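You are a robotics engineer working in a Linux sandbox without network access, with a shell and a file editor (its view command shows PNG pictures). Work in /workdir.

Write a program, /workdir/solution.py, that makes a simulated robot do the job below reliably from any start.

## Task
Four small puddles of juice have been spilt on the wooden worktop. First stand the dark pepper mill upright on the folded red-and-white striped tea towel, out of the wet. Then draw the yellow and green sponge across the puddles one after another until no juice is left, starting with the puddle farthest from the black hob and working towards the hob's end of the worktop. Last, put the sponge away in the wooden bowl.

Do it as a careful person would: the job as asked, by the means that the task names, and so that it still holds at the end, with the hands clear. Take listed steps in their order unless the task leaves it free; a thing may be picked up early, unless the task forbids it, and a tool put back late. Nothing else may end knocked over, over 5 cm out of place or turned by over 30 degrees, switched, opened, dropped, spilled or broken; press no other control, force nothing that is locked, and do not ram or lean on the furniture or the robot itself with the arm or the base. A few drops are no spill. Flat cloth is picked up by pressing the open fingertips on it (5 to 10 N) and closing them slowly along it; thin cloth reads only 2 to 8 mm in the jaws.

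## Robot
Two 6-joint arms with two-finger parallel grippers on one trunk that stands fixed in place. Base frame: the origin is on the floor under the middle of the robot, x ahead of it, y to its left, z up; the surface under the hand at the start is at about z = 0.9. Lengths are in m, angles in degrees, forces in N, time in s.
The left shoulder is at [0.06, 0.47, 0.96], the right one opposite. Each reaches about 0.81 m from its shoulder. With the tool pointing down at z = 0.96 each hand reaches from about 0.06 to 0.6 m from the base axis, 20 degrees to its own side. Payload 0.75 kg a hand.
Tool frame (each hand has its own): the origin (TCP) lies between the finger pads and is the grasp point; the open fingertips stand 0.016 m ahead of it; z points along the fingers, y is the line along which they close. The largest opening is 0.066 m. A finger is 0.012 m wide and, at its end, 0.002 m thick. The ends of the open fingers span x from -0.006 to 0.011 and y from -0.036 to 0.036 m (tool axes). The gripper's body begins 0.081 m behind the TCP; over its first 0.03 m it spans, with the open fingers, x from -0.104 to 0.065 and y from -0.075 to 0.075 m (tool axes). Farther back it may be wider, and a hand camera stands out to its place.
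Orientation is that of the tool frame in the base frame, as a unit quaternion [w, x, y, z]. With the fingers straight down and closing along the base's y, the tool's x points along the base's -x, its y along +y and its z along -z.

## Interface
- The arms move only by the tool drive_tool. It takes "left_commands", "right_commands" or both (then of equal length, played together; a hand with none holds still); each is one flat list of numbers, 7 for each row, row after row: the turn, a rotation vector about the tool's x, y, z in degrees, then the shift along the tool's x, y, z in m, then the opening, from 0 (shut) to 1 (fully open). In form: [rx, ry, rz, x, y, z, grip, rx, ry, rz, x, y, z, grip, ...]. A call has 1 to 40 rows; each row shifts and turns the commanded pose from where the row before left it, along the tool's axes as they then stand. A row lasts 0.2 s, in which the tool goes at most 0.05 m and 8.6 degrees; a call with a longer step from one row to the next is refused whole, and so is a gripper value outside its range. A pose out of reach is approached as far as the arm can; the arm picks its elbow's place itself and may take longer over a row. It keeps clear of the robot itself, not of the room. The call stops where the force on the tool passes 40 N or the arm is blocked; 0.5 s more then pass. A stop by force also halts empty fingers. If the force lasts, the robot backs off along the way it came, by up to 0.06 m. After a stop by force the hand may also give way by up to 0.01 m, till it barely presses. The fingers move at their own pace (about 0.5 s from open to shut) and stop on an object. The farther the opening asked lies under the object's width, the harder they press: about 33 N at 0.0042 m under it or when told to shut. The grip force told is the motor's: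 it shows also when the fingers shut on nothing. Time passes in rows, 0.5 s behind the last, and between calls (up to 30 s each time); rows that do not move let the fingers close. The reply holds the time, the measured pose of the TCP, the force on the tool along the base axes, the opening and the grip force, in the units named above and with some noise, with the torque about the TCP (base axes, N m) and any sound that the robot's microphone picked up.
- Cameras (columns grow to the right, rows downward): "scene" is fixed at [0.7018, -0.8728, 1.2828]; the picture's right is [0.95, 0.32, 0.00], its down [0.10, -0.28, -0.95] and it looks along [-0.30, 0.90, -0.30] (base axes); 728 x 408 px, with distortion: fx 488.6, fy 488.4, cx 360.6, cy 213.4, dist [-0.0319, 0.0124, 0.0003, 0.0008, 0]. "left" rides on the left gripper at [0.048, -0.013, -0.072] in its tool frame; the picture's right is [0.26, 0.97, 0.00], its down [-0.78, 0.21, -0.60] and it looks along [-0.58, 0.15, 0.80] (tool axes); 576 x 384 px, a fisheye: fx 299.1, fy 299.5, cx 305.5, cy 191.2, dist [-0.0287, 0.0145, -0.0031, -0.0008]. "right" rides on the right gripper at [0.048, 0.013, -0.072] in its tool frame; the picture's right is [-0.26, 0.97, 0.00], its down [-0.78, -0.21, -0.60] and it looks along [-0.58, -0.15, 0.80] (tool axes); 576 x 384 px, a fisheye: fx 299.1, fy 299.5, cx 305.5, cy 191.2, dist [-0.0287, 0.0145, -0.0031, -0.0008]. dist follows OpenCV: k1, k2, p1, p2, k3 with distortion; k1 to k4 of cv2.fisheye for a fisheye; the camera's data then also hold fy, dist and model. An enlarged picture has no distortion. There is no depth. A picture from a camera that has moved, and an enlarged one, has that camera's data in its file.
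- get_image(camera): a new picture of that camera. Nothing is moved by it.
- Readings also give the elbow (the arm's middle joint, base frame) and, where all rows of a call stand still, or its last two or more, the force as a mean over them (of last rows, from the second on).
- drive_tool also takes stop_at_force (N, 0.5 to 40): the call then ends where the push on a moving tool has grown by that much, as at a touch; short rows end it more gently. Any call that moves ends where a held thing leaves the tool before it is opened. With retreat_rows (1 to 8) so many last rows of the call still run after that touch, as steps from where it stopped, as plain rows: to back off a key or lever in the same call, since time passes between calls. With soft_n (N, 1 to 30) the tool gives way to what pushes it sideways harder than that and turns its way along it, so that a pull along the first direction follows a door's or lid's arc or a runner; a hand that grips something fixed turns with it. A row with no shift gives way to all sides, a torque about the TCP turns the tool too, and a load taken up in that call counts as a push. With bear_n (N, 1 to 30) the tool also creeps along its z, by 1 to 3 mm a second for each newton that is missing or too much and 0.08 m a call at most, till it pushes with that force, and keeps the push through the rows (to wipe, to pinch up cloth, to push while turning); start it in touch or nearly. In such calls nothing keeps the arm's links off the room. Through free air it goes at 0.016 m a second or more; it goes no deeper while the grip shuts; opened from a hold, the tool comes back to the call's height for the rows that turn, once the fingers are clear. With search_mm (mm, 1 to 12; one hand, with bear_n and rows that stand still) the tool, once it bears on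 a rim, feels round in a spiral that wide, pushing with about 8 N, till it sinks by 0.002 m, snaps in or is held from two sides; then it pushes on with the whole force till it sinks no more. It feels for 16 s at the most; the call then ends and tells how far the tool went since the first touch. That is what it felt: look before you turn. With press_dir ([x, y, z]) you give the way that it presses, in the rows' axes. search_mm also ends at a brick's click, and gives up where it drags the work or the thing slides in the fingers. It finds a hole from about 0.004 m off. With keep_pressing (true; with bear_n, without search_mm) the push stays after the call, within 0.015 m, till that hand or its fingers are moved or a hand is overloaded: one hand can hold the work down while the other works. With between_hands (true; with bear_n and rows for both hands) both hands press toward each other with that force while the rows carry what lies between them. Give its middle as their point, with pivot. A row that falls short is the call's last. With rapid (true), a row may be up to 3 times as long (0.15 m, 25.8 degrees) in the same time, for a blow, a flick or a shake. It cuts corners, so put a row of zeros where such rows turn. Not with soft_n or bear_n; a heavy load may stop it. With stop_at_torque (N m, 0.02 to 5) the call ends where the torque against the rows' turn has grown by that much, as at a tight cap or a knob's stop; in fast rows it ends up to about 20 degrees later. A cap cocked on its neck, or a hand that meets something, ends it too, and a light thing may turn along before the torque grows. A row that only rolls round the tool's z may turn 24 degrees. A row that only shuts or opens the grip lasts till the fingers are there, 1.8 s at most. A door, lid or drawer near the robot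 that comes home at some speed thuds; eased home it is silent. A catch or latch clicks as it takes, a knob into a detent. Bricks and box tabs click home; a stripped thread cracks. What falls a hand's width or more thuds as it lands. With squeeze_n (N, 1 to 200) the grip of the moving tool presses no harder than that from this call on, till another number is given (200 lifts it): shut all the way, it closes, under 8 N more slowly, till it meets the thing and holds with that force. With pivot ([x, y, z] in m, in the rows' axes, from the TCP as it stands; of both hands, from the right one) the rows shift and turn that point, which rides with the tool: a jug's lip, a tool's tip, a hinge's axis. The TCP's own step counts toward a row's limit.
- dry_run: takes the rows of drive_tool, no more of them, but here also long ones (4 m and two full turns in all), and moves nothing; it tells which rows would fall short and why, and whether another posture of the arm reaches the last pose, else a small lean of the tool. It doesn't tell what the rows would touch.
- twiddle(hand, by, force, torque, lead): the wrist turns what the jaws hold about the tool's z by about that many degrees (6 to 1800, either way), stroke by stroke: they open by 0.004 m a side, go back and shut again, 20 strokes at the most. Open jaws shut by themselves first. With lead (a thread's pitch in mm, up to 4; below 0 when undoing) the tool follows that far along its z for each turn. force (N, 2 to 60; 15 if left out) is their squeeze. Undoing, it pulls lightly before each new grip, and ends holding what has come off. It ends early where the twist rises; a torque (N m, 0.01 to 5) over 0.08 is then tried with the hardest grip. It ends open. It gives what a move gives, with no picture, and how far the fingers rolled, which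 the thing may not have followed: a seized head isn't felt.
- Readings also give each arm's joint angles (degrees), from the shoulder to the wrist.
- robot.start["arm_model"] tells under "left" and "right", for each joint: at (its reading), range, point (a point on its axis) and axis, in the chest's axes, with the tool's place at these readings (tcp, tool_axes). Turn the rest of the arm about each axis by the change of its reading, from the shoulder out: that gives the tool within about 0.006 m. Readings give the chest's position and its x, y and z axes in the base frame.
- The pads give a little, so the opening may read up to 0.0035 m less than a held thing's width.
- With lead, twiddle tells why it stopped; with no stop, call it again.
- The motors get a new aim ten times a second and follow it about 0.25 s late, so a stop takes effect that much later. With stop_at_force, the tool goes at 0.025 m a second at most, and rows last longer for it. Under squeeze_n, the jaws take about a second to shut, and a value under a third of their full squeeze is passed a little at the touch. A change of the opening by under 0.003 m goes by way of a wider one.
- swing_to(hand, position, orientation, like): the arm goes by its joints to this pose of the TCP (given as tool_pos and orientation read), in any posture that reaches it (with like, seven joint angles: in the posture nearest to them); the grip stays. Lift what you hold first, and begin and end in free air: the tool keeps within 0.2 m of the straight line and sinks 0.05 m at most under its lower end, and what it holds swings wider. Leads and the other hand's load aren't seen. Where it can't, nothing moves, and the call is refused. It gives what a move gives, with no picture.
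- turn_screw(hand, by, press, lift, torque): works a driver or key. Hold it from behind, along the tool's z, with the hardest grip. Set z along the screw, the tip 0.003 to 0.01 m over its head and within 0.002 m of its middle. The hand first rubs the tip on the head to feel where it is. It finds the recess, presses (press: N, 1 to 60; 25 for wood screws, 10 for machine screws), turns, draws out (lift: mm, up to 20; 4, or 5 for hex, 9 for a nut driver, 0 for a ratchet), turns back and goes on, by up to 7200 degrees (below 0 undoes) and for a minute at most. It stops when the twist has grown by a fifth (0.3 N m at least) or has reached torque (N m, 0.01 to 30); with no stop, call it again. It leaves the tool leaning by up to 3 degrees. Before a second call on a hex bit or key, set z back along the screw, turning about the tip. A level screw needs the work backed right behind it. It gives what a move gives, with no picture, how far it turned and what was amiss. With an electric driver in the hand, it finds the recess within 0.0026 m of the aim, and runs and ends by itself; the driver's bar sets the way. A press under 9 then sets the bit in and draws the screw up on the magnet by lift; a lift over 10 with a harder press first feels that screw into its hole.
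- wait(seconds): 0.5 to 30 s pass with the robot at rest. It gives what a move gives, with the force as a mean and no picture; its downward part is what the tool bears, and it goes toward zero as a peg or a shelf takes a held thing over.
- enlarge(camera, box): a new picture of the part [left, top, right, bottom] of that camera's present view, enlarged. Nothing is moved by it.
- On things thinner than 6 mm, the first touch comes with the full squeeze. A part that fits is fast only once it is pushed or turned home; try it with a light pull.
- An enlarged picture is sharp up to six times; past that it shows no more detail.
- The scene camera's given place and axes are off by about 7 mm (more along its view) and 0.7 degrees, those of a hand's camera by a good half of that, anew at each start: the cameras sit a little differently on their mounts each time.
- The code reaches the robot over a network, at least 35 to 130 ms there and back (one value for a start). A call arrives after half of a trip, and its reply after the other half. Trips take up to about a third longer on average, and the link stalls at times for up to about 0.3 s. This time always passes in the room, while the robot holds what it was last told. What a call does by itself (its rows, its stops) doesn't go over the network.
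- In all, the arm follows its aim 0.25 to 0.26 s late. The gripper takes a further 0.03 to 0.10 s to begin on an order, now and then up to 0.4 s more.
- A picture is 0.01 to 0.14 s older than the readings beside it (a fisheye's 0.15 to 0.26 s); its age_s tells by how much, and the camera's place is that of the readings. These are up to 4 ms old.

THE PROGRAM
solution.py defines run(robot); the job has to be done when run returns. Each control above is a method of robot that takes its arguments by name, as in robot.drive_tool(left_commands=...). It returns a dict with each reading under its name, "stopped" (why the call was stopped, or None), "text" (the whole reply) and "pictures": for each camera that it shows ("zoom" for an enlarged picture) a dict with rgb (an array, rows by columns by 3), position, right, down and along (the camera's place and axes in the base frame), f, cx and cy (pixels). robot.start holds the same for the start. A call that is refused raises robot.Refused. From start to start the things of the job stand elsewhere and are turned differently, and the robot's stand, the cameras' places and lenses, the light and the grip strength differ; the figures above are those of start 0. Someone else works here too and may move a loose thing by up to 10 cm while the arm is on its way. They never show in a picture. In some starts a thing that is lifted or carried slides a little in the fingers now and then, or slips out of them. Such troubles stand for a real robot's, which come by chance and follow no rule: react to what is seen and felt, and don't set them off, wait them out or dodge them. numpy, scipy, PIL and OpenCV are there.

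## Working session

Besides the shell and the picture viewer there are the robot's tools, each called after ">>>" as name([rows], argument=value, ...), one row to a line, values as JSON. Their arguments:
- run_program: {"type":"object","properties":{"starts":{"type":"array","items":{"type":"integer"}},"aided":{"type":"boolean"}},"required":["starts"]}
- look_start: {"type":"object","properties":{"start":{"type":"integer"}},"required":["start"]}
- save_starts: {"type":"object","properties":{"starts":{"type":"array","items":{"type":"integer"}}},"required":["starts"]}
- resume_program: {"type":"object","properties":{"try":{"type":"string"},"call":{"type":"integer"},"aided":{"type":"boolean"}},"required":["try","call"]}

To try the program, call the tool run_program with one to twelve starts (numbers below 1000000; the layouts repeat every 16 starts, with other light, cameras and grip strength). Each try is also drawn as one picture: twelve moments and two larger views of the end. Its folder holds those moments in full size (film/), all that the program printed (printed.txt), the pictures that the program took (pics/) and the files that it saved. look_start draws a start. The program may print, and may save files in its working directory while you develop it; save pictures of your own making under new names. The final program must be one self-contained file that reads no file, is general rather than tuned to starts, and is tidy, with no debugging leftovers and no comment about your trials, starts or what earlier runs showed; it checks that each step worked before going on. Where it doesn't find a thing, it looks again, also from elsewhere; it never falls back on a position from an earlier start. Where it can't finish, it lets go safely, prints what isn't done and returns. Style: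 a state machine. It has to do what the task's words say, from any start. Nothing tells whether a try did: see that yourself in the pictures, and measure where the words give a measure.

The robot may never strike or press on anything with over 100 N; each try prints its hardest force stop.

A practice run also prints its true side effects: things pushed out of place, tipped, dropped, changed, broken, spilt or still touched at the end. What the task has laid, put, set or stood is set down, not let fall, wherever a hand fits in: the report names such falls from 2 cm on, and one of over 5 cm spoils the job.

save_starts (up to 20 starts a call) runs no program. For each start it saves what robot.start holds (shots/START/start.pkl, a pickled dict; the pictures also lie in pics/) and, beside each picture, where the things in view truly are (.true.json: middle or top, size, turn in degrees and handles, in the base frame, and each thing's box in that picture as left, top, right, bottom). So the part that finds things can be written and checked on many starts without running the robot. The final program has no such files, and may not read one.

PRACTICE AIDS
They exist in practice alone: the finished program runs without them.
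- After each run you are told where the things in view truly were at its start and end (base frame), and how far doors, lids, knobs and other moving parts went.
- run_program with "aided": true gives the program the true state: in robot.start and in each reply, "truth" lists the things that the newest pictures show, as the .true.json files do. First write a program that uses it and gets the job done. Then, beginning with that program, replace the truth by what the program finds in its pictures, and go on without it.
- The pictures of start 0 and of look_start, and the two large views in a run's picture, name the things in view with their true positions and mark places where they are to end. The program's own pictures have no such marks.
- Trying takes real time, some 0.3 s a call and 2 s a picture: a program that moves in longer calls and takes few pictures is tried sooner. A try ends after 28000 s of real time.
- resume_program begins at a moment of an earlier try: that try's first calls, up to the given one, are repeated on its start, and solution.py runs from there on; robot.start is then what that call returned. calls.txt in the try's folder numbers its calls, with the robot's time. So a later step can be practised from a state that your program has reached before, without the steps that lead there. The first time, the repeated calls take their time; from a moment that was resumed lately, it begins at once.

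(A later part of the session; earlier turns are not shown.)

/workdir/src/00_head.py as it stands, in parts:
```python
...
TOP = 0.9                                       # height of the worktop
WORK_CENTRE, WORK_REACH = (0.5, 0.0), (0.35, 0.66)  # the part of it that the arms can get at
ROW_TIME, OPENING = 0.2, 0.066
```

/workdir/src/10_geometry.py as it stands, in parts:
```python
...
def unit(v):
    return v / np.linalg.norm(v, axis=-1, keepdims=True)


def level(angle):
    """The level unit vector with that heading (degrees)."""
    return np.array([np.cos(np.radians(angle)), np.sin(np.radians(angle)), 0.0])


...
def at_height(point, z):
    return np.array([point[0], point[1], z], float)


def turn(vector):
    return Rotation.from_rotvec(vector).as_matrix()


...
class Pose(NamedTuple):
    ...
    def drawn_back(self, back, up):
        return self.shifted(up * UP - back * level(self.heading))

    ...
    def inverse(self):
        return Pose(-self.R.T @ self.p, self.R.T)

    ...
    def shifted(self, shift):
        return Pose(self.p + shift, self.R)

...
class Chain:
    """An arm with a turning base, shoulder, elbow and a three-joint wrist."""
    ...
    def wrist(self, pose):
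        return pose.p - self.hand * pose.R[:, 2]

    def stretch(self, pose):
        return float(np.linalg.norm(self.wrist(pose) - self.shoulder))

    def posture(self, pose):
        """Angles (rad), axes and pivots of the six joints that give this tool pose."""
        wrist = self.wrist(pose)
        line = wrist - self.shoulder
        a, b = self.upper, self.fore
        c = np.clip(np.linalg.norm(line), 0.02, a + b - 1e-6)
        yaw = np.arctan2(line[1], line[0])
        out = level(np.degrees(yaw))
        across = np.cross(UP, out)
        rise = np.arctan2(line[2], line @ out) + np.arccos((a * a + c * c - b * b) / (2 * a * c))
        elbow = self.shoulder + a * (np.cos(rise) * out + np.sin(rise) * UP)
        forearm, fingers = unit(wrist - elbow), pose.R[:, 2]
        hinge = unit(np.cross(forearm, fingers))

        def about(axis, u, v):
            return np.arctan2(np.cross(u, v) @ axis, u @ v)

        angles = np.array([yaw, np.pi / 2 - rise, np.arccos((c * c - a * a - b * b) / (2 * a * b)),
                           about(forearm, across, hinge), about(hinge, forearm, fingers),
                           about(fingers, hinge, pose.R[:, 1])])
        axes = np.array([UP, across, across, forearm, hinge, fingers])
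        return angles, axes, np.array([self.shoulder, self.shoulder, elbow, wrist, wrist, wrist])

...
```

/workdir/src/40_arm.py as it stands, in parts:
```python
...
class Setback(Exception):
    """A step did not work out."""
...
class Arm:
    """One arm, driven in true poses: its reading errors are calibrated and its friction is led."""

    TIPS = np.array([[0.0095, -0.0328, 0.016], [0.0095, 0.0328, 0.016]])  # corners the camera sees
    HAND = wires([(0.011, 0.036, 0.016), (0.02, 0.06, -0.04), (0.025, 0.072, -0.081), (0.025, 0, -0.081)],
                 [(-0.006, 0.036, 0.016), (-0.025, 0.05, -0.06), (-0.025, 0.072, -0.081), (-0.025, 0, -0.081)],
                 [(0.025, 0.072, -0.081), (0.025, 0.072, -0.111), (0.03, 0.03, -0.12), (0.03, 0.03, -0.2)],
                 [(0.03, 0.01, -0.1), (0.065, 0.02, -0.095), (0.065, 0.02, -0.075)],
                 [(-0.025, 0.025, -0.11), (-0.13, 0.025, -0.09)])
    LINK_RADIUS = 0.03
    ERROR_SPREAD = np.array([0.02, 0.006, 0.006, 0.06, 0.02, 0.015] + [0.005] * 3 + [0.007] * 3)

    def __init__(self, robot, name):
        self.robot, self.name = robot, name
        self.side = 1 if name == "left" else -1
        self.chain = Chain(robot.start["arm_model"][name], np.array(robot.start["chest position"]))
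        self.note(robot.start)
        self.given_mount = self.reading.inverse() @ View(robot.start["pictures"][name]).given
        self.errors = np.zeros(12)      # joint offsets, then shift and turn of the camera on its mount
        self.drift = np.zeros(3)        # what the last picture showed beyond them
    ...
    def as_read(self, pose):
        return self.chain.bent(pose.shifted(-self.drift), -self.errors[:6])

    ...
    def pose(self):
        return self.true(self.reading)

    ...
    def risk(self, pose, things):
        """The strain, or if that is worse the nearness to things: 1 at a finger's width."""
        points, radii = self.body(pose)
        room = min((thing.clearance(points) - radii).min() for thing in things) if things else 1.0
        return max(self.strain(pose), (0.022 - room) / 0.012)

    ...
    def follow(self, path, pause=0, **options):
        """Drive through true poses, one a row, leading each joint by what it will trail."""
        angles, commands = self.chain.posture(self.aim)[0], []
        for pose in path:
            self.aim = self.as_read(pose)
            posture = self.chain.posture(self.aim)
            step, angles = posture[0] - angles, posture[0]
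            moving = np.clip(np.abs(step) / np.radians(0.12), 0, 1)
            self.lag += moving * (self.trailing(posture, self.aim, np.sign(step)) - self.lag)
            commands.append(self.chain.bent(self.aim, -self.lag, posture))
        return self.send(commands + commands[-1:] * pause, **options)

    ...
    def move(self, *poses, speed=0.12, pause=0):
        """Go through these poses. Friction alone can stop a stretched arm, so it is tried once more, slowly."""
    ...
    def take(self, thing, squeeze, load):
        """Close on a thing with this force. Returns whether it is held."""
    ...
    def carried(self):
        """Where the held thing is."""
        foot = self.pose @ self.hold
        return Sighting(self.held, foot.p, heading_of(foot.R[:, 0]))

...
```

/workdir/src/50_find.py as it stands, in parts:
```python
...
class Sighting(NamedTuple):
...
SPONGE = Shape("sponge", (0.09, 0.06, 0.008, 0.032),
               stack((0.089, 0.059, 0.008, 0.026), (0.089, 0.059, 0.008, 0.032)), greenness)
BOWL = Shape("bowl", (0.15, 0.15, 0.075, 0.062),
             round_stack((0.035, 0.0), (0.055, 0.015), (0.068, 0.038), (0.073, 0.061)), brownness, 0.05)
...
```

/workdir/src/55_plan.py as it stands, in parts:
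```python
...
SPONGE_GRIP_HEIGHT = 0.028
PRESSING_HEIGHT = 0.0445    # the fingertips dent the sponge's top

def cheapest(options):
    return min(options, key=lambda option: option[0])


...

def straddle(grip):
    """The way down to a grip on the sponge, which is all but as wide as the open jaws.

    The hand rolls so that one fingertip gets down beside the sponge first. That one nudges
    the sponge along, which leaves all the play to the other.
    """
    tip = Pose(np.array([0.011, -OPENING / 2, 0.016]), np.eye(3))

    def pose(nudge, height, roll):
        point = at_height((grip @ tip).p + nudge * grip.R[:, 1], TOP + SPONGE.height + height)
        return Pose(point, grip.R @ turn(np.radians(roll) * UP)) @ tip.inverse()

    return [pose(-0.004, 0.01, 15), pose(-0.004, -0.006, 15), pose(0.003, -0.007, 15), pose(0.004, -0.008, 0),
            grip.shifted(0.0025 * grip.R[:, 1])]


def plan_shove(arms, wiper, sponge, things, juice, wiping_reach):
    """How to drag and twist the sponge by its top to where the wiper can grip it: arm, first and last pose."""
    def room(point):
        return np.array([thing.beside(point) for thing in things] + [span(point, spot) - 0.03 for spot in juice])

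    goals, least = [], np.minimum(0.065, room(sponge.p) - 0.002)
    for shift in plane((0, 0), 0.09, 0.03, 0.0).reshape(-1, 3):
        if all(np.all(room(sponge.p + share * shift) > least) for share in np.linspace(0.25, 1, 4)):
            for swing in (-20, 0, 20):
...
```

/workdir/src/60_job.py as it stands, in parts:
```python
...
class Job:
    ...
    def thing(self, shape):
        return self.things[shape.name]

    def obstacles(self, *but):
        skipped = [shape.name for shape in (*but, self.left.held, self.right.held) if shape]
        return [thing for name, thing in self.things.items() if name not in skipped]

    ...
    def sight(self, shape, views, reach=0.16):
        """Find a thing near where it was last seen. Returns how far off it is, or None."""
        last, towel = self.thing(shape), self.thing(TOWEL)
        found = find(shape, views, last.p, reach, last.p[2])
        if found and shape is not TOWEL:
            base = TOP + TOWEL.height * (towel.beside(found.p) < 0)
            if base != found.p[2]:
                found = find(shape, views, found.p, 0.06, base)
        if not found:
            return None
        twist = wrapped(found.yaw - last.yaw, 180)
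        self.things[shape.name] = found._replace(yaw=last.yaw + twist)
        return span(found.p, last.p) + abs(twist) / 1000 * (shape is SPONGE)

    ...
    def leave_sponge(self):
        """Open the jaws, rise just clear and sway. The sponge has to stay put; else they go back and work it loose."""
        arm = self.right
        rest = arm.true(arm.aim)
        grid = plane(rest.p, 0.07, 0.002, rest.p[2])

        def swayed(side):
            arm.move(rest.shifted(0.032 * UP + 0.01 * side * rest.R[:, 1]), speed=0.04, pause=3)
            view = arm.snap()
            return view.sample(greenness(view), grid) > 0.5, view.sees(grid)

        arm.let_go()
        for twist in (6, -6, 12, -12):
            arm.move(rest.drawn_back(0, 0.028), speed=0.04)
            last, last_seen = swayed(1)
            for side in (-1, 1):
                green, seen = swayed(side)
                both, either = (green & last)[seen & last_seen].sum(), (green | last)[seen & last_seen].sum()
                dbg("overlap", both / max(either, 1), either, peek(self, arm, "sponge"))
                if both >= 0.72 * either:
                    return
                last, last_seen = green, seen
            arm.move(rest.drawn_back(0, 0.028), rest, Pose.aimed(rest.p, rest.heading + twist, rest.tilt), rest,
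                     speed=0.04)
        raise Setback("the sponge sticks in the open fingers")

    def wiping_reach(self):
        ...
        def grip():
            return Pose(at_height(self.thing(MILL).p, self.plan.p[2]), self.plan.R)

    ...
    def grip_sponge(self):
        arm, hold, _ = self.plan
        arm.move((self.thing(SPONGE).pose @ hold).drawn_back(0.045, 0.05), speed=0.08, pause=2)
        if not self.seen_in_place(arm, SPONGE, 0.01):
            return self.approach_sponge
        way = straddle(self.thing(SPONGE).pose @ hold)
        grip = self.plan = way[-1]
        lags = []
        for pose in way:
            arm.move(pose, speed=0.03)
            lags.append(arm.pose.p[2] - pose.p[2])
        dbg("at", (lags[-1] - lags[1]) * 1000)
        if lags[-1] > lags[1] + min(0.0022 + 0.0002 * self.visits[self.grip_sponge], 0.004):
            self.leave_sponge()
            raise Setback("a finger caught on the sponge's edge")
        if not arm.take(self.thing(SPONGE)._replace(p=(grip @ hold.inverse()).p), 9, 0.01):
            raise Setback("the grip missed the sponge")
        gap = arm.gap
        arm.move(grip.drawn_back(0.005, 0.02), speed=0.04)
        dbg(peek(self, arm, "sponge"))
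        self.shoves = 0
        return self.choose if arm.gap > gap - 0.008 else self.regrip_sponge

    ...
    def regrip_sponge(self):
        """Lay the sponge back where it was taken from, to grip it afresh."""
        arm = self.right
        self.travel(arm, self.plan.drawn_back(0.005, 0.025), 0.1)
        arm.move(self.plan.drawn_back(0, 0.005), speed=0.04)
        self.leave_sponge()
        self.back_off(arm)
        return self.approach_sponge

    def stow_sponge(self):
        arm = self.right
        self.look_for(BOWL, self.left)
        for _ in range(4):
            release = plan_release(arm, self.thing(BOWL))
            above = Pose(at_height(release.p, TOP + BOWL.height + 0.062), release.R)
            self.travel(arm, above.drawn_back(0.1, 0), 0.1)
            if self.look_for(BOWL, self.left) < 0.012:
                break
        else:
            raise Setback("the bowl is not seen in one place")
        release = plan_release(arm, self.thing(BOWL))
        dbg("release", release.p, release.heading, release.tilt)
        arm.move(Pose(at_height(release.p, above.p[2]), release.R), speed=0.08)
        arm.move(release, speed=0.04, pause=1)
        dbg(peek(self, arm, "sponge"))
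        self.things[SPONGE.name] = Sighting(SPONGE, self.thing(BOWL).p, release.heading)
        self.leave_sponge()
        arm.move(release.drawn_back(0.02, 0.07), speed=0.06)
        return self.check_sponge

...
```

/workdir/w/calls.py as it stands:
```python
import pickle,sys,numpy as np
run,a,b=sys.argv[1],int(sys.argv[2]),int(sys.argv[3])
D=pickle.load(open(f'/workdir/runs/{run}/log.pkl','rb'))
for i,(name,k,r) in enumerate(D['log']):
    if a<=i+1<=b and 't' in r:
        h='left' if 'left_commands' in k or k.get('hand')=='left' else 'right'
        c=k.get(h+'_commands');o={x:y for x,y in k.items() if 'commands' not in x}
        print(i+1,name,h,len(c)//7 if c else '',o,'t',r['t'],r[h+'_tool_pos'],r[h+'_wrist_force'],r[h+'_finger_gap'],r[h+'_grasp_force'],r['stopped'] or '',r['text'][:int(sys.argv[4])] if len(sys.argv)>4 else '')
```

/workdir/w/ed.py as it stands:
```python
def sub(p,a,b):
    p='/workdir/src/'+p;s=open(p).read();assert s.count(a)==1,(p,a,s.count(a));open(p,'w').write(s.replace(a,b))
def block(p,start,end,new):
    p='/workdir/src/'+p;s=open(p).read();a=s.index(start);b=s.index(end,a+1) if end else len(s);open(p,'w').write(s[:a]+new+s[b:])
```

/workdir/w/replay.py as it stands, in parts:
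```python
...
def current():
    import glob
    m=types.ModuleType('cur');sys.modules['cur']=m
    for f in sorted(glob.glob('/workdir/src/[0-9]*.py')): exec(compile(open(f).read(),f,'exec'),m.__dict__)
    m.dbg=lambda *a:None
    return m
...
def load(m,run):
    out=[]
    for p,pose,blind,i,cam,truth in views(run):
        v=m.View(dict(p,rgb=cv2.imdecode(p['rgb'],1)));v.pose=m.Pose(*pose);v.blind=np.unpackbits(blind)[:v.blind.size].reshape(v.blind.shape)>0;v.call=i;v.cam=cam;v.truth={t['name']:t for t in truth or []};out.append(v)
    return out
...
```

>>> run_program(starts=[11,47,10])

```text
start 11: the program ran to its end; ended at 621 s after 377 calls; force stops 0; side effects: none; picture: runs/017_start11/film.png
truly, at the start (base frame, m): pepper mill middle [0.582, 0.272, 0.937], turned -40.0 degrees; folded tea towel middle [0.357, 0.408, 0.908], turned -158.0 degrees; sponge middle [0.618, 0.003, 0.916]; wooden bowl middle [0.584, -0.244, 0.931], turned -89.0 degrees; head of the pepper mill middle [0.582, 0.272, 1.004], turned to 0.0 degrees (shut 0.0, open 360.0); tied bunch of rosemary middle [0.659, 0.323, 1.055], turned -89.0 degrees; faceted glass middle [0.672, 0.313, 0.948], turned -40.0 degrees
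truly, at the end (base frame, m): pepper mill middle [0.582, 0.272, 0.937], turned -40.0 degrees; folded tea towel middle [0.357, 0.408, 0.908], turned -158.0 degrees; sponge middle [0.58, 0.009, 0.916]; wooden bowl middle [0.584, -0.244, 0.931], turned -89.0 degrees; head of the pepper mill middle [0.582, 0.272, 1.004], turned to 0.0 degrees (shut 0.0, open 360.0); top of the pepper mill middle [0.582, 0.272, 0.972], turned -40.0 degrees; big steel bowl of curd cheese middle [0.823, 0.193, 0.942], turned -90.0 degrees; front white chopping board middle [0.843, -0.225, 0.904], turned -90.0 degrees; faceted glass middle [0.672, 0.313, 0.948], turned -40.0 degrees; tied bunch of rosemary middle [0.659, 0.323, 1.055], turned -89.0 degrees; steel bowl of chopped herbs middle [0.94, -0.031, 0.935], turned -90.0 degrees
truly, parts that move: head of the pepper mill turns from 0 (shut) to 360 (open) degrees: 0 at the start, 0 to 0 on the way, 0 at the end; kitchen scale tare button slides from 0 (shut) to 2 (open) mm: -0 at the start, -0 to -0 on the way, -0 at the end
A 1 38 tilt 54 off 22 lag [2.5 1.9 6.9] moved [-3.8 -1.3] -1.3
A -1 55 tilt 54 off 22 lag [3.3 4.4 0.9] moved [ 0.6 -3. ] 1.7
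B 1 72 tilt 54 off 22 lag [3.9 3.9 1.3] moved [1.5 1.5] -1.3
B -1 89 tilt 54 off 22 lag [5.1 4.3 2.5] moved [ 3.2 -1.9] -0.9
C 1 117 tilt 54 off 22 lag [3.3 3.6 5. ] moved [-2.8  7.2] 1.5
C -1 145 tilt 54 off 22 lag [9.  6.8 5.6] moved [ 1.9 -4.9] 3.7
D 1 162 tilt 54 off 22 lag [3.5 5.5 0.7] moved [1.8 1.4] -1.5
D -1 179 tilt 54 off 22 lag [-2.3  0.8 -1.1] moved [-11.9   5. ] 11.0
A 1 196 tilt 54 off 22 lag [3.3 3.6 7.5] moved [-8.  3.] 4.9
A -1 235 tilt 54 off 22 lag [ 1.9  3.3 -0.9] moved [-4.2  1.3] 6.1
B 1 263 tilt 54 off 8 lag [3.  2.2 0.5] moved [1.3 1.7] 0.7
B -1 280 tilt 54 off 8 lag [ 1.4  2.8 -0.2] moved [ 0.5 -3.7] 2.2
C 1 297 tilt 54 off 8 lag [2.3 3.7 2.2] moved [1.5 4.9] 0.7
C -1 314 tilt 54 off 8 lag [ 1.   3.2 -0.1] moved [ 1.6 -6. ] 1.5
D 1 331 tilt 54 off 8 lag [1.6 1.6 0.7] moved [1.2 1.6] 0.9
D -1 348 tilt 54 off 8 lag [ 3.5  2.8 -0.9] moved [-3.  -3.6] 1.2

start 47: the program ran to its end; ended at 674 s after 224 calls; force stops 0; side effects: sponge is still touched; picture: runs/017_start47/film.png
truly, at the start (base frame, m): pepper mill middle [0.582, 0.122, 0.937], turned -40.0 degrees; folded tea towel middle [0.395, 0.262, 0.908], turned 123.0 degrees; sponge middle [0.571, -0.17, 0.916]; wooden bowl middle [0.485, -0.428, 0.931], turned 175.0 degrees; head of the pepper mill middle [0.582, 0.122, 1.004], turned to 0.0 degrees (shut 0.0, open 360.0); top of the pepper mill middle [0.582, 0.122, 0.972], turned -40.0 degrees
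truly, at the end (base frame, m): pepper mill middle [0.582, 0.122, 0.937], turned -40.0 degrees; folded tea towel middle [0.395, 0.262, 0.908], turned 123.0 degrees; sponge middle [-0.161, 0.139, 1.024]; wooden bowl middle [0.485, -0.428, 0.931], turned 175.0 degrees
truly, parts that move: head of the pepper mill turns from 0 (shut) to 360 (open) degrees: 0 at the start, 0 to 0 on the way, 0 at the end; kitchen scale tare button slides from 0 (shut) to 2 (open) mm: -0 at the start, -0 to -0 on the way, -0 at the end
A 1 38 tilt 38 off -8 lag [1.9 1.7 0.6] moved [-1.2 -2.4] 1.5
A -1 55 tilt 38 off -8 lag [2.7 3.5 1.6] moved [-1.8  3.3] -1.3
B 1 72 tilt 38 off -8 lag [ 1.5  0.8 -0.8] moved [-1.  -1.7] 0.5
B -1 89 tilt 38 off -8 lag [2.6 2.1 0.6] moved [-0.4  2.2] -0.1
C 1 106 tilt 38 off -8 lag [2.  1.9 0.6] moved [-1.2 -4.8] -0.5
C -1 123 tilt 38 off -8 lag [3.8 3.6 5. ] moved [-46.3 -24.9] -61.9
D 1 the right arm was stopped
D -1 the right arm was stopped
A 1 the right arm was stopped
A -1 the right arm was stopped
B 1 the right arm was stopped
B -1 the right arm was stopped
C 1 the right arm was stopped
C -1 the right arm was stopped
D 1 the right arm was stopped
D -1 the right arm was stopped

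start 10: the program ran to its end; ended at 316 s after 181 calls; force stops 0; side effects: none; picture: runs/017_start10/film.png
truly, at the start (base frame, m): pepper mill middle [0.582, 0.222, 0.937], turned -40.0 degrees; folded tea towel middle [0.335, 0.4, 0.908], turned -99.0 degrees; sponge middle [0.541, -0.086, 0.916]; wooden bowl middle [0.489, -0.314, 0.931], turned 101.0 degrees
truly, at the end (base frame, m): pepper mill middle [0.582, 0.222, 0.937], turned -40.0 degrees; folded tea towel middle [0.335, 0.4, 0.908], turned -99.0 degrees; sponge middle [0.533, -0.078, 0.916]; wooden bowl middle [0.489, -0.314, 0.931], turned 101.0 degrees; head of the pepper mill middle [0.582, 0.222, 1.004], turned to 0.0 degrees (shut 0.0, open 360.0); faceted glass middle [0.672, 0.263, 0.948], turned -40.0 degrees; tied bunch of rosemary middle [0.659, 0.273, 1.055], turned -89.0 degrees; big steel bowl of curd cheese middle [0.823, 0.144, 0.942], turned -90.0 degrees; front white chopping board middle [0.843, -0.275, 0.904], turned -90.0 degrees; steel bowl of chopped herbs middle [0.94, -0.081, 0.935], turned -90.0 degrees
truly, parts that move: head of the pepper mill turns from 0 (shut) to 360 (open) degrees: 0 at the start, 0 to 0 on the way, 0 at the end; kitchen scale tare button slides from 0 (shut) to 2 (open) mm: -0 at the start, -0 to -0 on the way, -0 at the end
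A 1 38 tilt 54 off 8 lag [ 0.6  1.2 -1.3] moved [-0.4  2.4] 0.5
A -1 55 tilt 54 off 8 lag [0.5 1.1 0.1] moved [ 0.  -3.1] 2.4
B 1 72 tilt 54 off 8 lag [ 0.  -0.6 -2.2] moved [-0.2  1.1] 0.9
B -1 89 tilt 54 off 8 lag [0.2 1.3 1.3] moved [-4.7 -3.3] 4.1
C 1 117 tilt 46 off 8 lag [0.9 0.9 3.1] moved [0.5 3.2] -0.8
C -1 134 tilt 54 off 8 lag [ 0.2  0.1 -1. ] moved [-5.2 -4.8] 4.7
D 1 162 tilt 46 off 8 lag [ 0.2  0.2 -1.7] moved [0.6 1.2] -0.4
D -1 the right arm was stopped
CRASH 
  File "solution.py", line 1534, in recover
    self.back_off(arm)
    ~~~~~~~~~~~~~^^^^^
  File "solution.py", line 1252, in back_off
    arm.move(pose.shifted(-0.075 * pose.R[:, 2]), speed=0.06)
    ~~~~~~~~^^^^^^^^^^^^^^^^^^^^^^^^^^^^^^^^^^^^^^^^^^^^^^^^^
  File "solution.py", line 623, in move
    raise Setback(f"the {self.name} arm was stopped")
<run_path>.Setback: the right arm was stopped
```

```bash
cd /workdir && python3 w/calls.py 017_start47 118 150 | cut -c1-200; grep -n "overlap" runs/017_start{47,10,11}/notes.txt | awk '{printf "%s %s %s; ", substr($1,10), $3,$4}' | sed 's/\/notes.txt:[0-9]*//g'; echo; python3 w/calls.py 017_start10 168 182 | cut -c1-200
```

```text
118 drive_tool right 9 {} t 218.2 [0.5634, -0.1501, 0.9683] [-18.1, -16.7, -3.4] 0.0659 0.1  
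119 drive_tool right 4 {} t 219.6 [0.5633, -0.15, 0.9518] [3.3, 5.1, 5.5] 0.0659 0.0  
120 drive_tool right 2 {} t 220.6 [0.5638, -0.1524, 0.9546] [17.1, 18.8, -0.1] 0.0659 0.0  
121 drive_tool right 9 {} t 222.9 [0.5618, -0.161, 0.9461] [16.3, 16.0, -0.2] 0.0659 0.1  
122 drive_tool right 4 {} t 224.3 [0.563, -0.159, 0.9301] [3.0, 4.1, 7.2] 0.0659 0.1  
124 drive_tool right 5 {} t 226.0 [0.5614, -0.1599, 0.957] [-1.2, -1.2, -9.4] 0.0659 0.1  
125 drive_tool right 6 {} t 227.7 [0.5616, -0.1514, 0.9585] [-14.7, -14.3, -2.8] 0.0659 0.1  
127 drive_tool right 7 {} t 229.8 [0.5618, -0.1711, 0.9599] [17.1, 15.0, -1.0] 0.0659 0.0  
129 drive_tool right 8 {} t 232.1 [0.515, -0.1706, 1.0191] [15.7, 13.0, 1.1] 0.0659 0.0  
131 drive_tool right 12 {} t 248.6 [0.5602, -0.2028, 1.0304] [-18.5, -6.8, -5.4] 0.0659 0.1  
133 drive_tool right 14 {} t 254.5 [0.4907, -0.0746, 1.036] [-14.7, -22.6, -8.4] 0.0659 0.1  
135 drive_tool right 16 {} t 271.0 [0.5614, -0.1292, 1.0285] [-21.7, -11.0, -6.9] 0.0659 0.1  
137 drive_tool right 7 {} t 286.2 [0.5144, -0.0541, 1.0332] [-13.7, -15.1, -6.2] 0.0659 0.0  
139 drive_tool right 5 {} t 297.6 [0.5268, -0.0197, 1.0299] [-21.3, -20.1, -9.2] 0.0659 0.1  
141 drive_tool right 6 {} t 302.2 [0.5024, -0.0326, 1.0286] [3.4, 3.9, -5.5] 0.0659 0.2  
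143 drive_tool right 5 {} t 319.6 [0.4634, 0.0113, 1.0307] [19.5, 20.9, 5.1] 0.0659 0.0  
145 drive_tool right 6 {} t 328.3 [0.4124, 0.0577, 1.0317] [-6.4, -10.6, -1.2] 0.0659 0.0  
147 drive_tool right 4 {} t 339.1 [0.3893, 0.0769, 1.0307] [-8.9, -19.2, -6.7] 0.0659 0.1  
149 drive_tool right 4 {} t 345.4 [0.3642, 0.0946, 1.0293] [-10.8, -26.5, -7.4] 0.0659 0.1  
start47:[43] 0.9831 1600; start47:[60] 0.9607 1654; start47:[77] 0.9796 1617; start47:[94] 0.9634 1613; start47:[111] 0.9743 1637; start47:[128] 0.7729 1475; start10:[43] 0.918 1768; start10:[60] 0.929 1788; start10:[77] 0.9392 1743; start10:[94] 0.6953 2691; start10:[96] 0.7072 2705; start10:[105] 0.9412 1718; start10:[122] 0.9666 1676; start10:[139] 0.704 2696; start10:[141] 0.6827 2739; start10:[150] 0.9482 1699; start10:[167] 0.9713 1706; start11:[43] 0.9412 1785; start11:[60] 0.9354 1735; start11:[77] 0.9313 1717; start11:[94] 0.5921 2111; start11:[96] 0.6225 2090; start11:[105] 0.9445 1659; start11:[122] 0.5719 2481; start11:[124] 0.5939 2492; start11:[133] 0.9345 1755; start11:[150] 0.929 1704; start11:[167] 0.9446 1697; start11:[184] 0.9446 1788; start11:[201] 0.6206 2430; start11:[203] 0.6414 2370; start11:[212] 0.6438 2041; start11:[214] 0.6412 1990; start11:[223] 0.9335 1835; start11:[240] 0.6248 1450; start11:[242] 0.6141 1459; start11:[251] 0.9409 1845; start11:[268] 0.932 1823; start11:[285] 0.9388 1846; start11:[302] 0.9207 1866; start11:[319] 0.9508 1829; start11:[336] 0.9381 1842; start11:[353] 0.6608 2836; start11:[355] 0.6761 2816; start11:[364] 0.6388 2904; start11:[366] 0.6592 2855; start11:[375] 0.9382 1829; 
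168 drive_tool right 8 {} t 296.9 [0.462, -0.0528, 1.0177] [1.9, 1.8, -6.9] 0.0659 0.0  
170 drive_tool right 5 {} t 301.0 [0.4281, -0.0623, 1.0378] [10.1, 15.7, 0.8] 0.0659 0.1  
172 drive_tool right 8 {} t 305.0 [0.4771, -0.0464, 0.9833] [-13.7, -21.2, -2.0] 0.0659 0.1  
174 drive_tool right 13 {} t 309.1 [0.5038, -0.0561, 0.9763] [-5.9, -9.7, 1.3] 0.0659 0.0  
175 swing_to right  {'hand': 'right', 'position': [0.5037296072085165, -0.056211144966638205, 0.9952959548188851], 'orientation': [0.39278030372882305, 0.13976723058998317, 0.8948203855438076, -0.1596
176 drive_tool right 9 {} t 311.2 [0.5045, -0.0578, 0.9775] [0.3, 1.0, 3.3] 0.0659 0.1  
177 swing_to right  {'hand': 'right', 'position': [0.5043920462131808, -0.05796946379441881, 0.9964657030339463], 'orientation': [0.39176716595926125, 0.14075560169268322, 0.8947523957195516, -0.16163
178 drive_tool right 8 {} t 313.1 [0.4962, -0.0545, 0.9785] [2.3, 2.1, -6.8] 0.0659 0.0  
179 swing_to right  {'hand': 'right', 'position': [0.4960866025837274, -0.054684004649510454, 0.9972936909798301], 'orientation': [0.38968325933391307, 0.13881065495390021, 0.8952357587325126, -0.1656
180 drive_tool right 13 {} t 315.2 [0.4921, -0.0537, 0.9808] [1.3, 1.0, -8.1] 0.0659 0.1  
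181 swing_to right  {'hand': 'right', 'position': [0.49195582156749396, -0.05393744285990193, 0.9994794636788197], 'orientation': [0.3885804006644017, 0.13881215119429974, 0.8953464143935717, -0.16760
```

View /workdir/runs/017_start47/film.png

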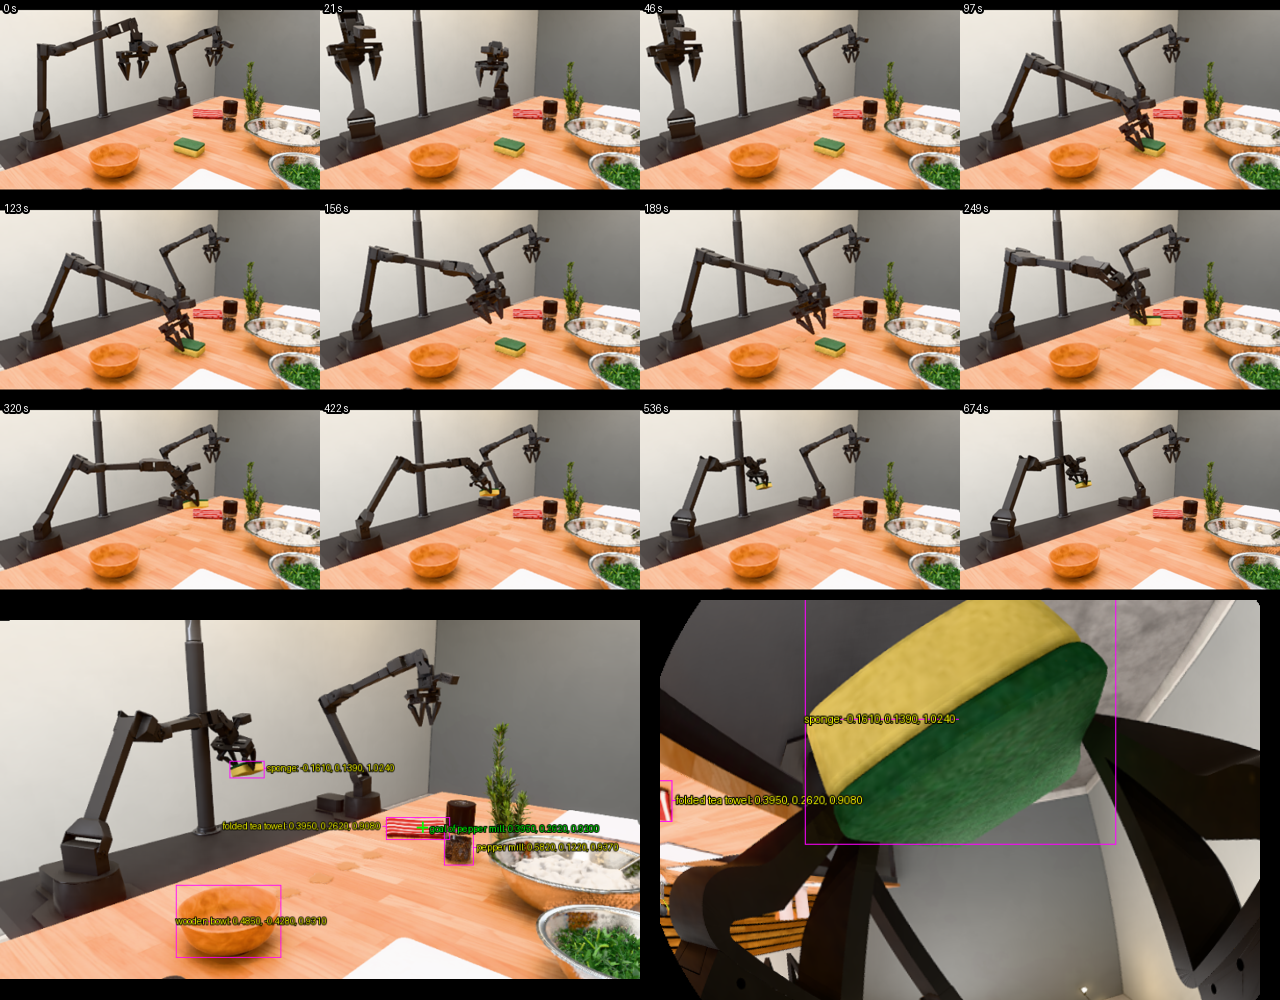

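```bash
cd /workdir && python3 - <<'E'
import pickle
D=pickle.load(open('/workdir/runs/017_start10/log.pkl','rb'));L=D['log']
print(D['start']['arm_model']['right']['range'])
for i in (171,173,175,177,179):
    t=L[i][2]['text'];print(L[i][2]['right_joint angles'],[l for l in t.split('\n') if 'reach' in l or 'short' in l])
E
```

```text
[[-175.0, 175.0], [-104.0, 70.0], [0.0, 0.0], [2.0, 178.0], [-175.0, 175.0], [-105.0, 126.0], [-175.0, 175.0]]
[60.0, 43.7, 0.0, 50.5, -49.3, 79.8, 86.4] []
[57.6, 63.3, 0.0, 14.7, -50.8, 98.0, 65.0] ['right hand out of reach, approached as far as the arm can: row 9 (row 9: the arm is stretched; short by 0.005 m and 2.0 degrees)']
[57.5, 63.6, 0.0, 13.9, -50.9, 98.5, 64.4] ['right hand out of reach, approached as far as the arm can: row 3 (row 3: the arm is stretched; short by 0.004 m and 1.0 degrees)']
[58.3, 63.3, 0.0, 14.1, -51.0, 99.4, 64.5] ['right hand out of reach, approached as far as the arm can: row 2 (row 2: the arm is stretched; short by 0.006 m and 0.0 degrees)']
[58.7, 63.1, 0.0, 14.0, -51.0, 100.2, 64.4] ['right hand out of reach, approached as far as the arm can: row 3 (row 3: the arm is stretched; short by 0.005 m and 0.0 degrees)']
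```

```bash
cd /workdir/w && python3 - <<'E'
from ed import *
block('55_plan.py','def straddle','def plan_shove','''def plan_straddle(arm, grip, things):
    """The way down to a grip on the sponge, which is all but as wide as the open jaws.

    The hand rolls so that one fingertip gets down beside the sponge first. That one nudges
    the sponge along, which leaves all the play to the other.
    """
    def option(side):
        tip, across = Pose(np.array([0.011, -side * OPENING / 2, 0.016]), np.eye(3)), side * grip.R[:, 1]
        way = [Pose(at_height((grip @ tip).p + nudge * across, TOP + SPONGE.height + height),
                    turn(np.radians(side * roll) * level(grip.heading)) @ grip.R) @ tip.inverse()
               for nudge, height, roll in ((-0.004, 0.01, 13), (-0.004, -0.0055, 13),
                                           (0.002, -0.0065, 13), (0.0035, -0.007, 0))]
        return (max(0.8 - 0.1 * side, *(arm.risk(pose, things) for pose in way)),
                way + [grip.shifted(0.0022 * across)])

    return cheapest(option(side) for side in (1, -1))[1]


''')
sub('60_job.py','way = straddle(self.thing(SPONGE).pose @ hold)','way = plan_straddle(arm, self.thing(SPONGE).pose @ hold, self.obstacles(SPONGE))')
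sub('60_job.py','both >= 0.72 * either','both >= 0.84 * either')
sub('60_job.py','for twist in (6, -6, 12, -12):','for twist in (6, -6, 10, -10, 14, -14):')
sub('60_job.py','''        raise Setback("the sponge sticks in the open fingers")
''','''        arm.take(self.thing(SPONGE), SPONGE_SQUEEZE, 0.01)
        raise Setback("the sponge sticks in the open fingers")
''')
sub('60_job.py',', 9, 0.01)',', SPONGE_SQUEEZE, 0.01)')
sub('60_job.py','self.things[SPONGE.name] = Sighting(SPONGE, self.thing(BOWL).p, release.heading)','self.things[SPONGE.name] = arm.carried()')
sub('60_job.py','''        arm.move(self.plan.drawn_back(0, 0.005), speed=0.04)
''','''        arm.move(self.plan.drawn_back(0, 0.005), speed=0.04)
        self.things[SPONGE.name] = arm.carried()._replace(p=at_height(arm.carried().p, TOP))
''')
sub('55_plan.py','''PRESSING_HEIGHT =''','''SPONGE_SQUEEZE = 9          # N, which does not wring it out
PRESSING_HEIGHT =''')
sub('10_geometry.py','''    def posture(self, pose):''','''    def drawn_in(self, pose, stretch):
        """The pose, moved toward the shoulder if it stretches the arm farther than this."""
        return pose.shifted(max(self.stretch(pose) - stretch, 0) * unit(self.shoulder - self.wrist(pose)))

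    def posture(self, pose):''')
sub('40_arm.py','''        for pose in path:
            self.aim = self.as_read(pose)''','''        for pose in path:
            self.aim = self.chain.drawn_in(self.as_read(pose), self.LONGEST)''')
sub('40_arm.py','''    LINK_RADIUS = 0.03
''','''    LINK_RADIUS = 0.03
    LONGEST = 0.596     # from shoulder to wrist
''')
sub('60_job.py','''        if not found:
            return None
        twist''','''        if not found or np.any(np.abs(found.p[:2] - WORK_CENTRE) > WORK_REACH):
            return None
        twist''')
E
cd ..; w/build.sh; python3 - <<'E'
import sys;sys.path.insert(0,'w')
import replay,pickle,numpy as np
m=replay.current();s=pickle.load(open('runs/017_start10/log.pkl','rb'))['start']
c=m.Chain(s['arm_model']['right'],np.array(s['chest position']));print(c.upper,c.fore,c.hand)
E
```

```text
0.3058240180234377 0.30005132894223285 0.19981013487808874
```

>>> run_program(starts=[100,101,102,103,104,105,106,107], aided=true)

```text
start 100: the program ran to its end; ended at 355 s after 196 calls; force stops 0; side effects: none; picture: runs/018_start100/film.png
truly, at the start (base frame, m): pepper mill middle [0.582, 0.272, 0.937], turned -40.0 degrees; folded tea towel middle [0.395, 0.482, 0.908], turned 166.0 degrees; sponge middle [0.596, -0.048, 0.916]; wooden bowl middle [0.572, -0.246, 0.931], turned -86.0 degrees; head of the pepper mill middle [0.582, 0.272, 1.004], turned to 0.0 degrees (shut 0.0, open 360.0); top of the pepper mill middle [0.582, 0.272, 0.972], turned -40.0 degrees; tied bunch of rosemary middle [0.659, 0.323, 1.055], turned -89.0 degrees; faceted glass middle [0.672, 0.313, 0.948], turned -40.0 degrees
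truly, at the end (base frame, m): pepper mill middle [0.396, 0.478, 0.954], turned -18.0 degrees; folded tea towel middle [0.395, 0.482, 0.908], turned 166.0 degrees; sponge middle [0.322, -0.146, 0.947]; wooden bowl middle [0.572, -0.246, 0.931], turned -86.0 degrees; head of the pepper mill middle [0.396, 0.478, 1.021], turned to -0.0 degrees (shut 0.0, open 360.0); top of the pepper mill middle [0.396, 0.478, 0.989], turned -18.0 degrees; kitchen scale tare button middle [0.534, -0.525, 0.919], slid to -0.0 (shut 0.0, open 0.002); ramekin middle [0.57, -0.66, 0.923], turned -90.0 degrees; kitchen scale middle [0.62, -0.47, 0.909], turned -90.0 degrees
truly, parts that move: head of the pepper mill turns from 0 (shut) to 360 (open) degrees: 0 at the start, 0 to 0 on the way, -0 at the end; kitchen scale tare button slides from 0 (shut) to 2 (open) mm: -0 at the start, -0 to -0 on the way, -0 at the end
wipe: the right arm was stopped
wipe: the right arm was stopped
wipe: the right arm was stopped
wipe: the right arm was stopped
wipe: the right arm was stopped
wipe: the right arm was stopped
wipe: the right arm was stopped
wipe: the right arm was stopped
wipe: the right arm was stopped
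wipe: the right arm was stopped
wipe: the right arm was stopped
wipe: the right arm was stopped
wipe: the right arm was stopped
wipe: the right arm was stopped
wipe: the right arm was stopped
wipe: the right arm was stopped
wipe: the right arm was stopped
wipe: the right arm was stopped
wipe: the right arm was stopped
wipe: the right arm was stopped
wipe: the right arm was stopped
wipe: the right arm was stopped
wipe: the right arm was stopped
wipe: the right arm was stopped
Not done: not all juice is wiped up; the sponge is not in the bowl.

start 101: the program ran to its end; ended at 296 s after 151 calls; force stops 0; side effects: none; picture: runs/018_start101/film.png
truly, at the start (base frame, m): pepper mill middle [0.582, 0.222, 0.937], turned -40.0 degrees; folded tea towel middle [0.403, 0.397, 0.908], turned 19.0 degrees; sponge middle [0.551, 0.038, 0.916]; wooden bowl middle [0.509, -0.316, 0.931], turned 139.0 degrees
truly, at the end (base frame, m): pepper mill middle [0.396, 0.389, 0.954], turned -29.0 degrees; folded tea towel middle [0.403, 0.397, 0.908], turned 19.0 degrees; sponge middle [0.508, -0.318, 0.937]; wooden bowl middle [0.509, -0.316, 0.931], turned 139.0 degrees; head of the pepper mill middle [0.396, 0.389, 1.021], turned to 2.3 degrees (shut 0.0, open 360.0); kitchen scale tare button middle [0.534, -0.575, 0.919], slid to -0.0 (shut 0.0, open 0.002); kitchen scale middle [0.62, -0.52, 0.909], turned -90.0 degrees; ramekin middle [0.57, -0.71, 0.923], turned -90.0 degrees
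truly, parts that move: head of the pepper mill turns from 0 (shut) to 360 (open) degrees: 0 at the start, 0 to 2.3 on the way, 2.3 at the end; kitchen scale tare button slides from 0 (shut) to 2 (open) mm: -0 at the start, -0 to -0 on the way, -0 at the end; right double base unit door turns from 0 (shut) to 108 (open) degrees: 0 at the start, 0 to 0 on the way, 0 at the end
Done.

start 102: the program ran to its end; ended at 485 s after 228 calls; force stops 0; side effects: none; picture: runs/018_start102/film.png
truly, at the start (base frame, m): pepper mill middle [0.632, 0.172, 0.937], turned -40.0 degrees; folded tea towel middle [0.355, 0.323, 0.908], turned -15.0 degrees; sponge middle [0.64, 0.052, 0.916]; wooden bowl middle [0.618, -0.358, 0.931], turned -89.0 degrees
truly, at the end (base frame, m): pepper mill middle [0.347, 0.324, 0.954], turned -39.0 degrees; folded tea towel middle [0.355, 0.323, 0.908], turned -15.0 degrees; sponge middle [0.615, -0.363, 0.939]; wooden bowl middle [0.618, -0.358, 0.931], turned -89.0 degrees; head of the pepper mill middle [0.347, 0.324, 1.021], turned to -0.0 degrees (shut 0.0, open 360.0); kitchen scale tare button middle [0.584, -0.625, 0.919], slid to -0.0 (shut 0.0, open 0.002)
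truly, parts that move: head of the pepper mill turns from 0 (shut) to 360 (open) degrees: 0 at the start, 0 to 0 on the way, -0 at the end; kitchen scale tare button slides from 0 (shut) to 2 (open) mm: -0 at the start, -0 to -0 on the way, -0 at the end; right double base unit door turns from 0 (shut) to 108 (open) degrees: 0 at the start, 0 to 0 on the way, 0 at the end; top drawer slides from 0 (shut) to 495 (open) mm: 0 at the start, 0 to 0 on the way, 0 at the end
Done.

start 103: the program ran to its end; ended at 322 s after 159 calls; force stops 0; side effects: none; picture: runs/018_start103/film.png
truly, at the start (base frame, m): pepper mill middle [0.582, 0.222, 0.937], turned -40.0 degrees; folded tea towel middle [0.423, 0.383, 0.908], turned 159.0 degrees; sponge middle [0.577, -0.051, 0.916]; wooden bowl middle [0.585, -0.23, 0.931], turned -90.0 degrees
truly, at the end (base frame, m): pepper mill middle [0.424, 0.378, 0.954], turned -28.0 degrees; folded tea towel middle [0.423, 0.383, 0.908], turned 159.0 degrees; sponge middle [0.581, -0.232, 0.939]; wooden bowl middle [0.585, -0.23, 0.931], turned -90.0 degrees; head of the pepper mill middle [0.424, 0.378, 1.021], turned to -0.0 degrees (shut 0.0, open 360.0); top of the pepper mill middle [0.424, 0.378, 0.989], turned -28.0 degrees; kitchen scale tare button middle [0.534, -0.575, 0.919], slid to -0.0 (shut 0.0, open 0.002); kitchen scale middle [0.62, -0.52, 0.909], turned -90.0 degrees
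truly, parts that move: head of the pepper mill turns from 0 (shut) to 360 (open) degrees: 0 at the start, 0 to 0 on the way, -0 at the end; kitchen scale tare button slides from 0 (shut) to 2 (open) mm: -0 at the start, -0 to -0 on the way, -0 at the end; right double base unit door turns from 0 (shut) to 108 (open) degrees: 0 at the start, 0 to 0 on the way, 0 at the end
Done.

start 104: the program ran to its end; ended at 318 s after 181 calls; force stops 0; side effects: sponge was dropped, not set down; sponge was let fall 17 cm into its place; picture: runs/018_start104/film.png
truly, at the start (base frame, m): pepper mill middle [0.582, 0.122, 0.937], turned -40.0 degrees; folded tea towel middle [0.401, 0.2, 0.908], turned 118.0 degrees; sponge middle [0.622, -0.183, 0.916]; wooden bowl middle [0.575, -0.37, 0.931], turned -173.0 degrees; head of the pepper mill middle [0.582, 0.122, 1.004], turned to 0.0 degrees (shut 0.0, open 360.0)
truly, at the end (base frame, m): pepper mill middle [0.398, 0.199, 0.954], turned -46.0 degrees; folded tea towel middle [0.401, 0.2, 0.908], turned 118.0 degrees; sponge middle [0.273, -0.488, 0.916]; wooden bowl middle [0.575, -0.37, 0.931], turned -173.0 degrees; head of the pepper mill middle [0.398, 0.199, 1.021], turned to -0.0 degrees (shut 0.0, open 360.0); kitchen scale tare button middle [0.534, -0.675, 0.919], slid to -0.0 (shut 0.0, open 0.002)
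truly, parts that move: head of the pepper mill turns from 0 (shut) to 360 (open) degrees: 0 at the start, 0 to 0 on the way, -0 at the end; kitchen scale tare button slides from 0 (shut) to 2 (open) mm: -0 at the start, -0 to -0 on the way, -0 at the end
wipe: the right arm was stopped
wipe: the right arm was stopped
wipe: the right arm was stopped
wipe: the right arm was stopped
wipe: the right arm was stopped
wipe: the right arm was stopped
wipe: the right arm was stopped
wipe: the right arm was stopped
wipe: the right arm was stopped
wipe: the right arm was stopped
wipe: the right arm was stopped
wipe: the right arm was stopped
wipe: the right arm was stopped
wipe: the right arm was stopped
wipe: the right arm was stopped
wipe: the right arm was stopped
wipe: the right arm was stopped
wipe: the right arm was stopped
wipe: the right arm was stopped
wipe: the right arm was stopped
wipe: the right arm was stopped
wipe: the right arm was stopped
wipe: the right arm was stopped
wipe: the right arm was stopped
Not done: not all juice is wiped up; the sponge is not in the bowl.

start 105: the program ran to its end; ended at 344 s after 192 calls; force stops 0; side effects: none; picture: runs/018_start105/film.png
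truly, at the start (base frame, m): pepper mill middle [0.582, 0.122, 0.937], turned -40.0 degrees; folded tea towel middle [0.409, 0.296, 0.908], turned 23.0 degrees; sponge middle [0.563, -0.11, 0.916]; wooden bowl middle [0.471, -0.399, 0.931], turned -3.0 degrees
truly, at the end (base frame, m): pepper mill middle [0.412, 0.294, 0.954], turned -33.0 degrees; folded tea towel middle [0.409, 0.296, 0.908], turned 23.0 degrees; sponge middle [0.384, -0.113, 0.916]; wooden bowl middle [0.471, -0.399, 0.931], turned -3.0 degrees; head of the pepper mill middle [0.412, 0.294, 1.021], turned to 0.0 degrees (shut 0.0, open 360.0); kitchen scale tare button middle [0.534, -0.675, 0.919], slid to -0.0 (shut 0.0, open 0.002)
truly, parts that move: kitchen scale tare button slides from 0 (shut) to 2 (open) mm: -0 at the start, -0 to -0 on the way, -0 at the end; head of the pepper mill turns from 0 (shut) to 360 (open) degrees: 0 at the start, 0 to 0 on the way, 0 at the end; right double base unit door turns from 0 (shut) to 108 (open) degrees: 0 at the start, 0 to 0 on the way, 0 at the end
wipe: the right arm was stopped
wipe: the right arm was stopped
wipe: the right arm was stopped
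wipe: the right arm was stopped
wipe: the right arm was stopped
wipe: the right arm was stopped
wipe: the right arm was stopped
wipe: the right arm was stopped
wipe: the right arm was stopped
wipe: the right arm was stopped
wipe: the right arm was stopped
wipe: the right arm was stopped
wipe: the right arm was stopped
wipe: the right arm was stopped
wipe: the right arm was stopped
wipe: the right arm was stopped
wipe: the right arm was stopped
wipe: the right arm was stopped
wipe: the right arm was stopped
wipe: the right arm was stopped
wipe: the right arm was stopped
wipe: the right arm was stopped
wipe: the right arm was stopped
wipe: the right arm was stopped
Not done: not all juice is wiped up; the sponge is not in the bowl.

start 106: the program ran to its end; ended at 303 s after 155 calls; force stops 0; side effects: none; picture: runs/018_start106/film.png
truly, at the start (base frame, m): pepper mill middle [0.582, 0.222, 0.937], turned -40.0 degrees; folded tea towel middle [0.335, 0.4, 0.908], turned -99.0 degrees; sponge middle [0.541, -0.086, 0.916]; wooden bowl middle [0.489, -0.314, 0.931], turned 101.0 degrees
truly, at the end (base frame, m): pepper mill middle [0.341, 0.399, 0.954], turned -29.0 degrees; folded tea towel middle [0.335, 0.4, 0.908], turned -99.0 degrees; sponge middle [0.486, -0.316, 0.937]; wooden bowl middle [0.489, -0.314, 0.931], turned 101.0 degrees; head of the pepper mill middle [0.341, 0.399, 1.021], turned to -0.0 degrees (shut 0.0, open 360.0); kitchen scale tare button middle [0.534, -0.575, 0.919], slid to -0.0 (shut 0.0, open 0.002); kitchen scale middle [0.62, -0.52, 0.909], turned -90.0 degrees; ramekin middle [0.57, -0.71, 0.923], turned -90.0 degrees
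truly, parts that move: kitchen scale tare button slides from 0 (shut) to 2 (open) mm: -0 at the start, -0 to -0 on the way, -0 at the end; head of the pepper mill turns from 0 (shut) to 360 (open) degrees: 0 at the start, 0 to 0 on the way, -0 at the end; right double base unit door turns from 0 (shut) to 108 (open) degrees: 0 at the start, 0 to 0 on the way, 0 at the end
Done.

start 107: the program ran to its end; ended at 302 s after 154 calls; force stops 0; side effects: none; picture: runs/018_start107/film.png
truly, at the start (base frame, m): pepper mill middle [0.582, 0.272, 0.937], turned -40.0 degrees; folded tea towel middle [0.357, 0.408, 0.908], turned -158.0 degrees; sponge middle [0.618, 0.003, 0.916]; wooden bowl middle [0.584, -0.244, 0.931], turned -89.0 degrees; head of the pepper mill middle [0.582, 0.272, 1.004], turned to 0.0 degrees (shut 0.0, open 360.0); kitchen scale tare button middle [0.534, -0.525, 0.919], slid to -0.0 (shut 0.0, open 0.002); tied bunch of rosemary middle [0.659, 0.323, 1.055], turned -89.0 degrees; kitchen scale middle [0.62, -0.47, 0.909], turned -90.0 degrees; ramekin middle [0.57, -0.66, 0.923], turned -90.0 degrees; faceted glass middle [0.672, 0.313, 0.948], turned -40.0 degrees
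truly, at the end (base frame, m): pepper mill middle [0.347, 0.4, 0.954], turned -33.0 degrees; folded tea towel middle [0.357, 0.408, 0.908], turned -158.0 degrees; sponge middle [0.582, -0.247, 0.938]; wooden bowl middle [0.584, -0.244, 0.931], turned -89.0 degrees; head of the pepper mill middle [0.347, 0.4, 1.021], turned to -0.0 degrees (shut 0.0, open 360.0); kitchen scale tare button middle [0.534, -0.525, 0.919], slid to -0.0 (shut 0.0, open 0.002); ramekin middle [0.57, -0.66, 0.923], turned -90.0 degrees; kitchen scale middle [0.62, -0.47, 0.909], turned -90.0 degrees
truly, parts that move: head of the pepper mill turns from 0 (shut) to 360 (open) degrees: 0 at the start, 0 to 0 on the way, -0 at the end; kitchen scale tare button slides from 0 (shut) to 2 (open) mm: -0 at the start, -0 to -0 on the way, -0 at the end; right double base unit door turns from 0 (shut) to 108 (open) degrees: 0 at the start, 0 to 0 on the way, 0 at the end
Done.
```

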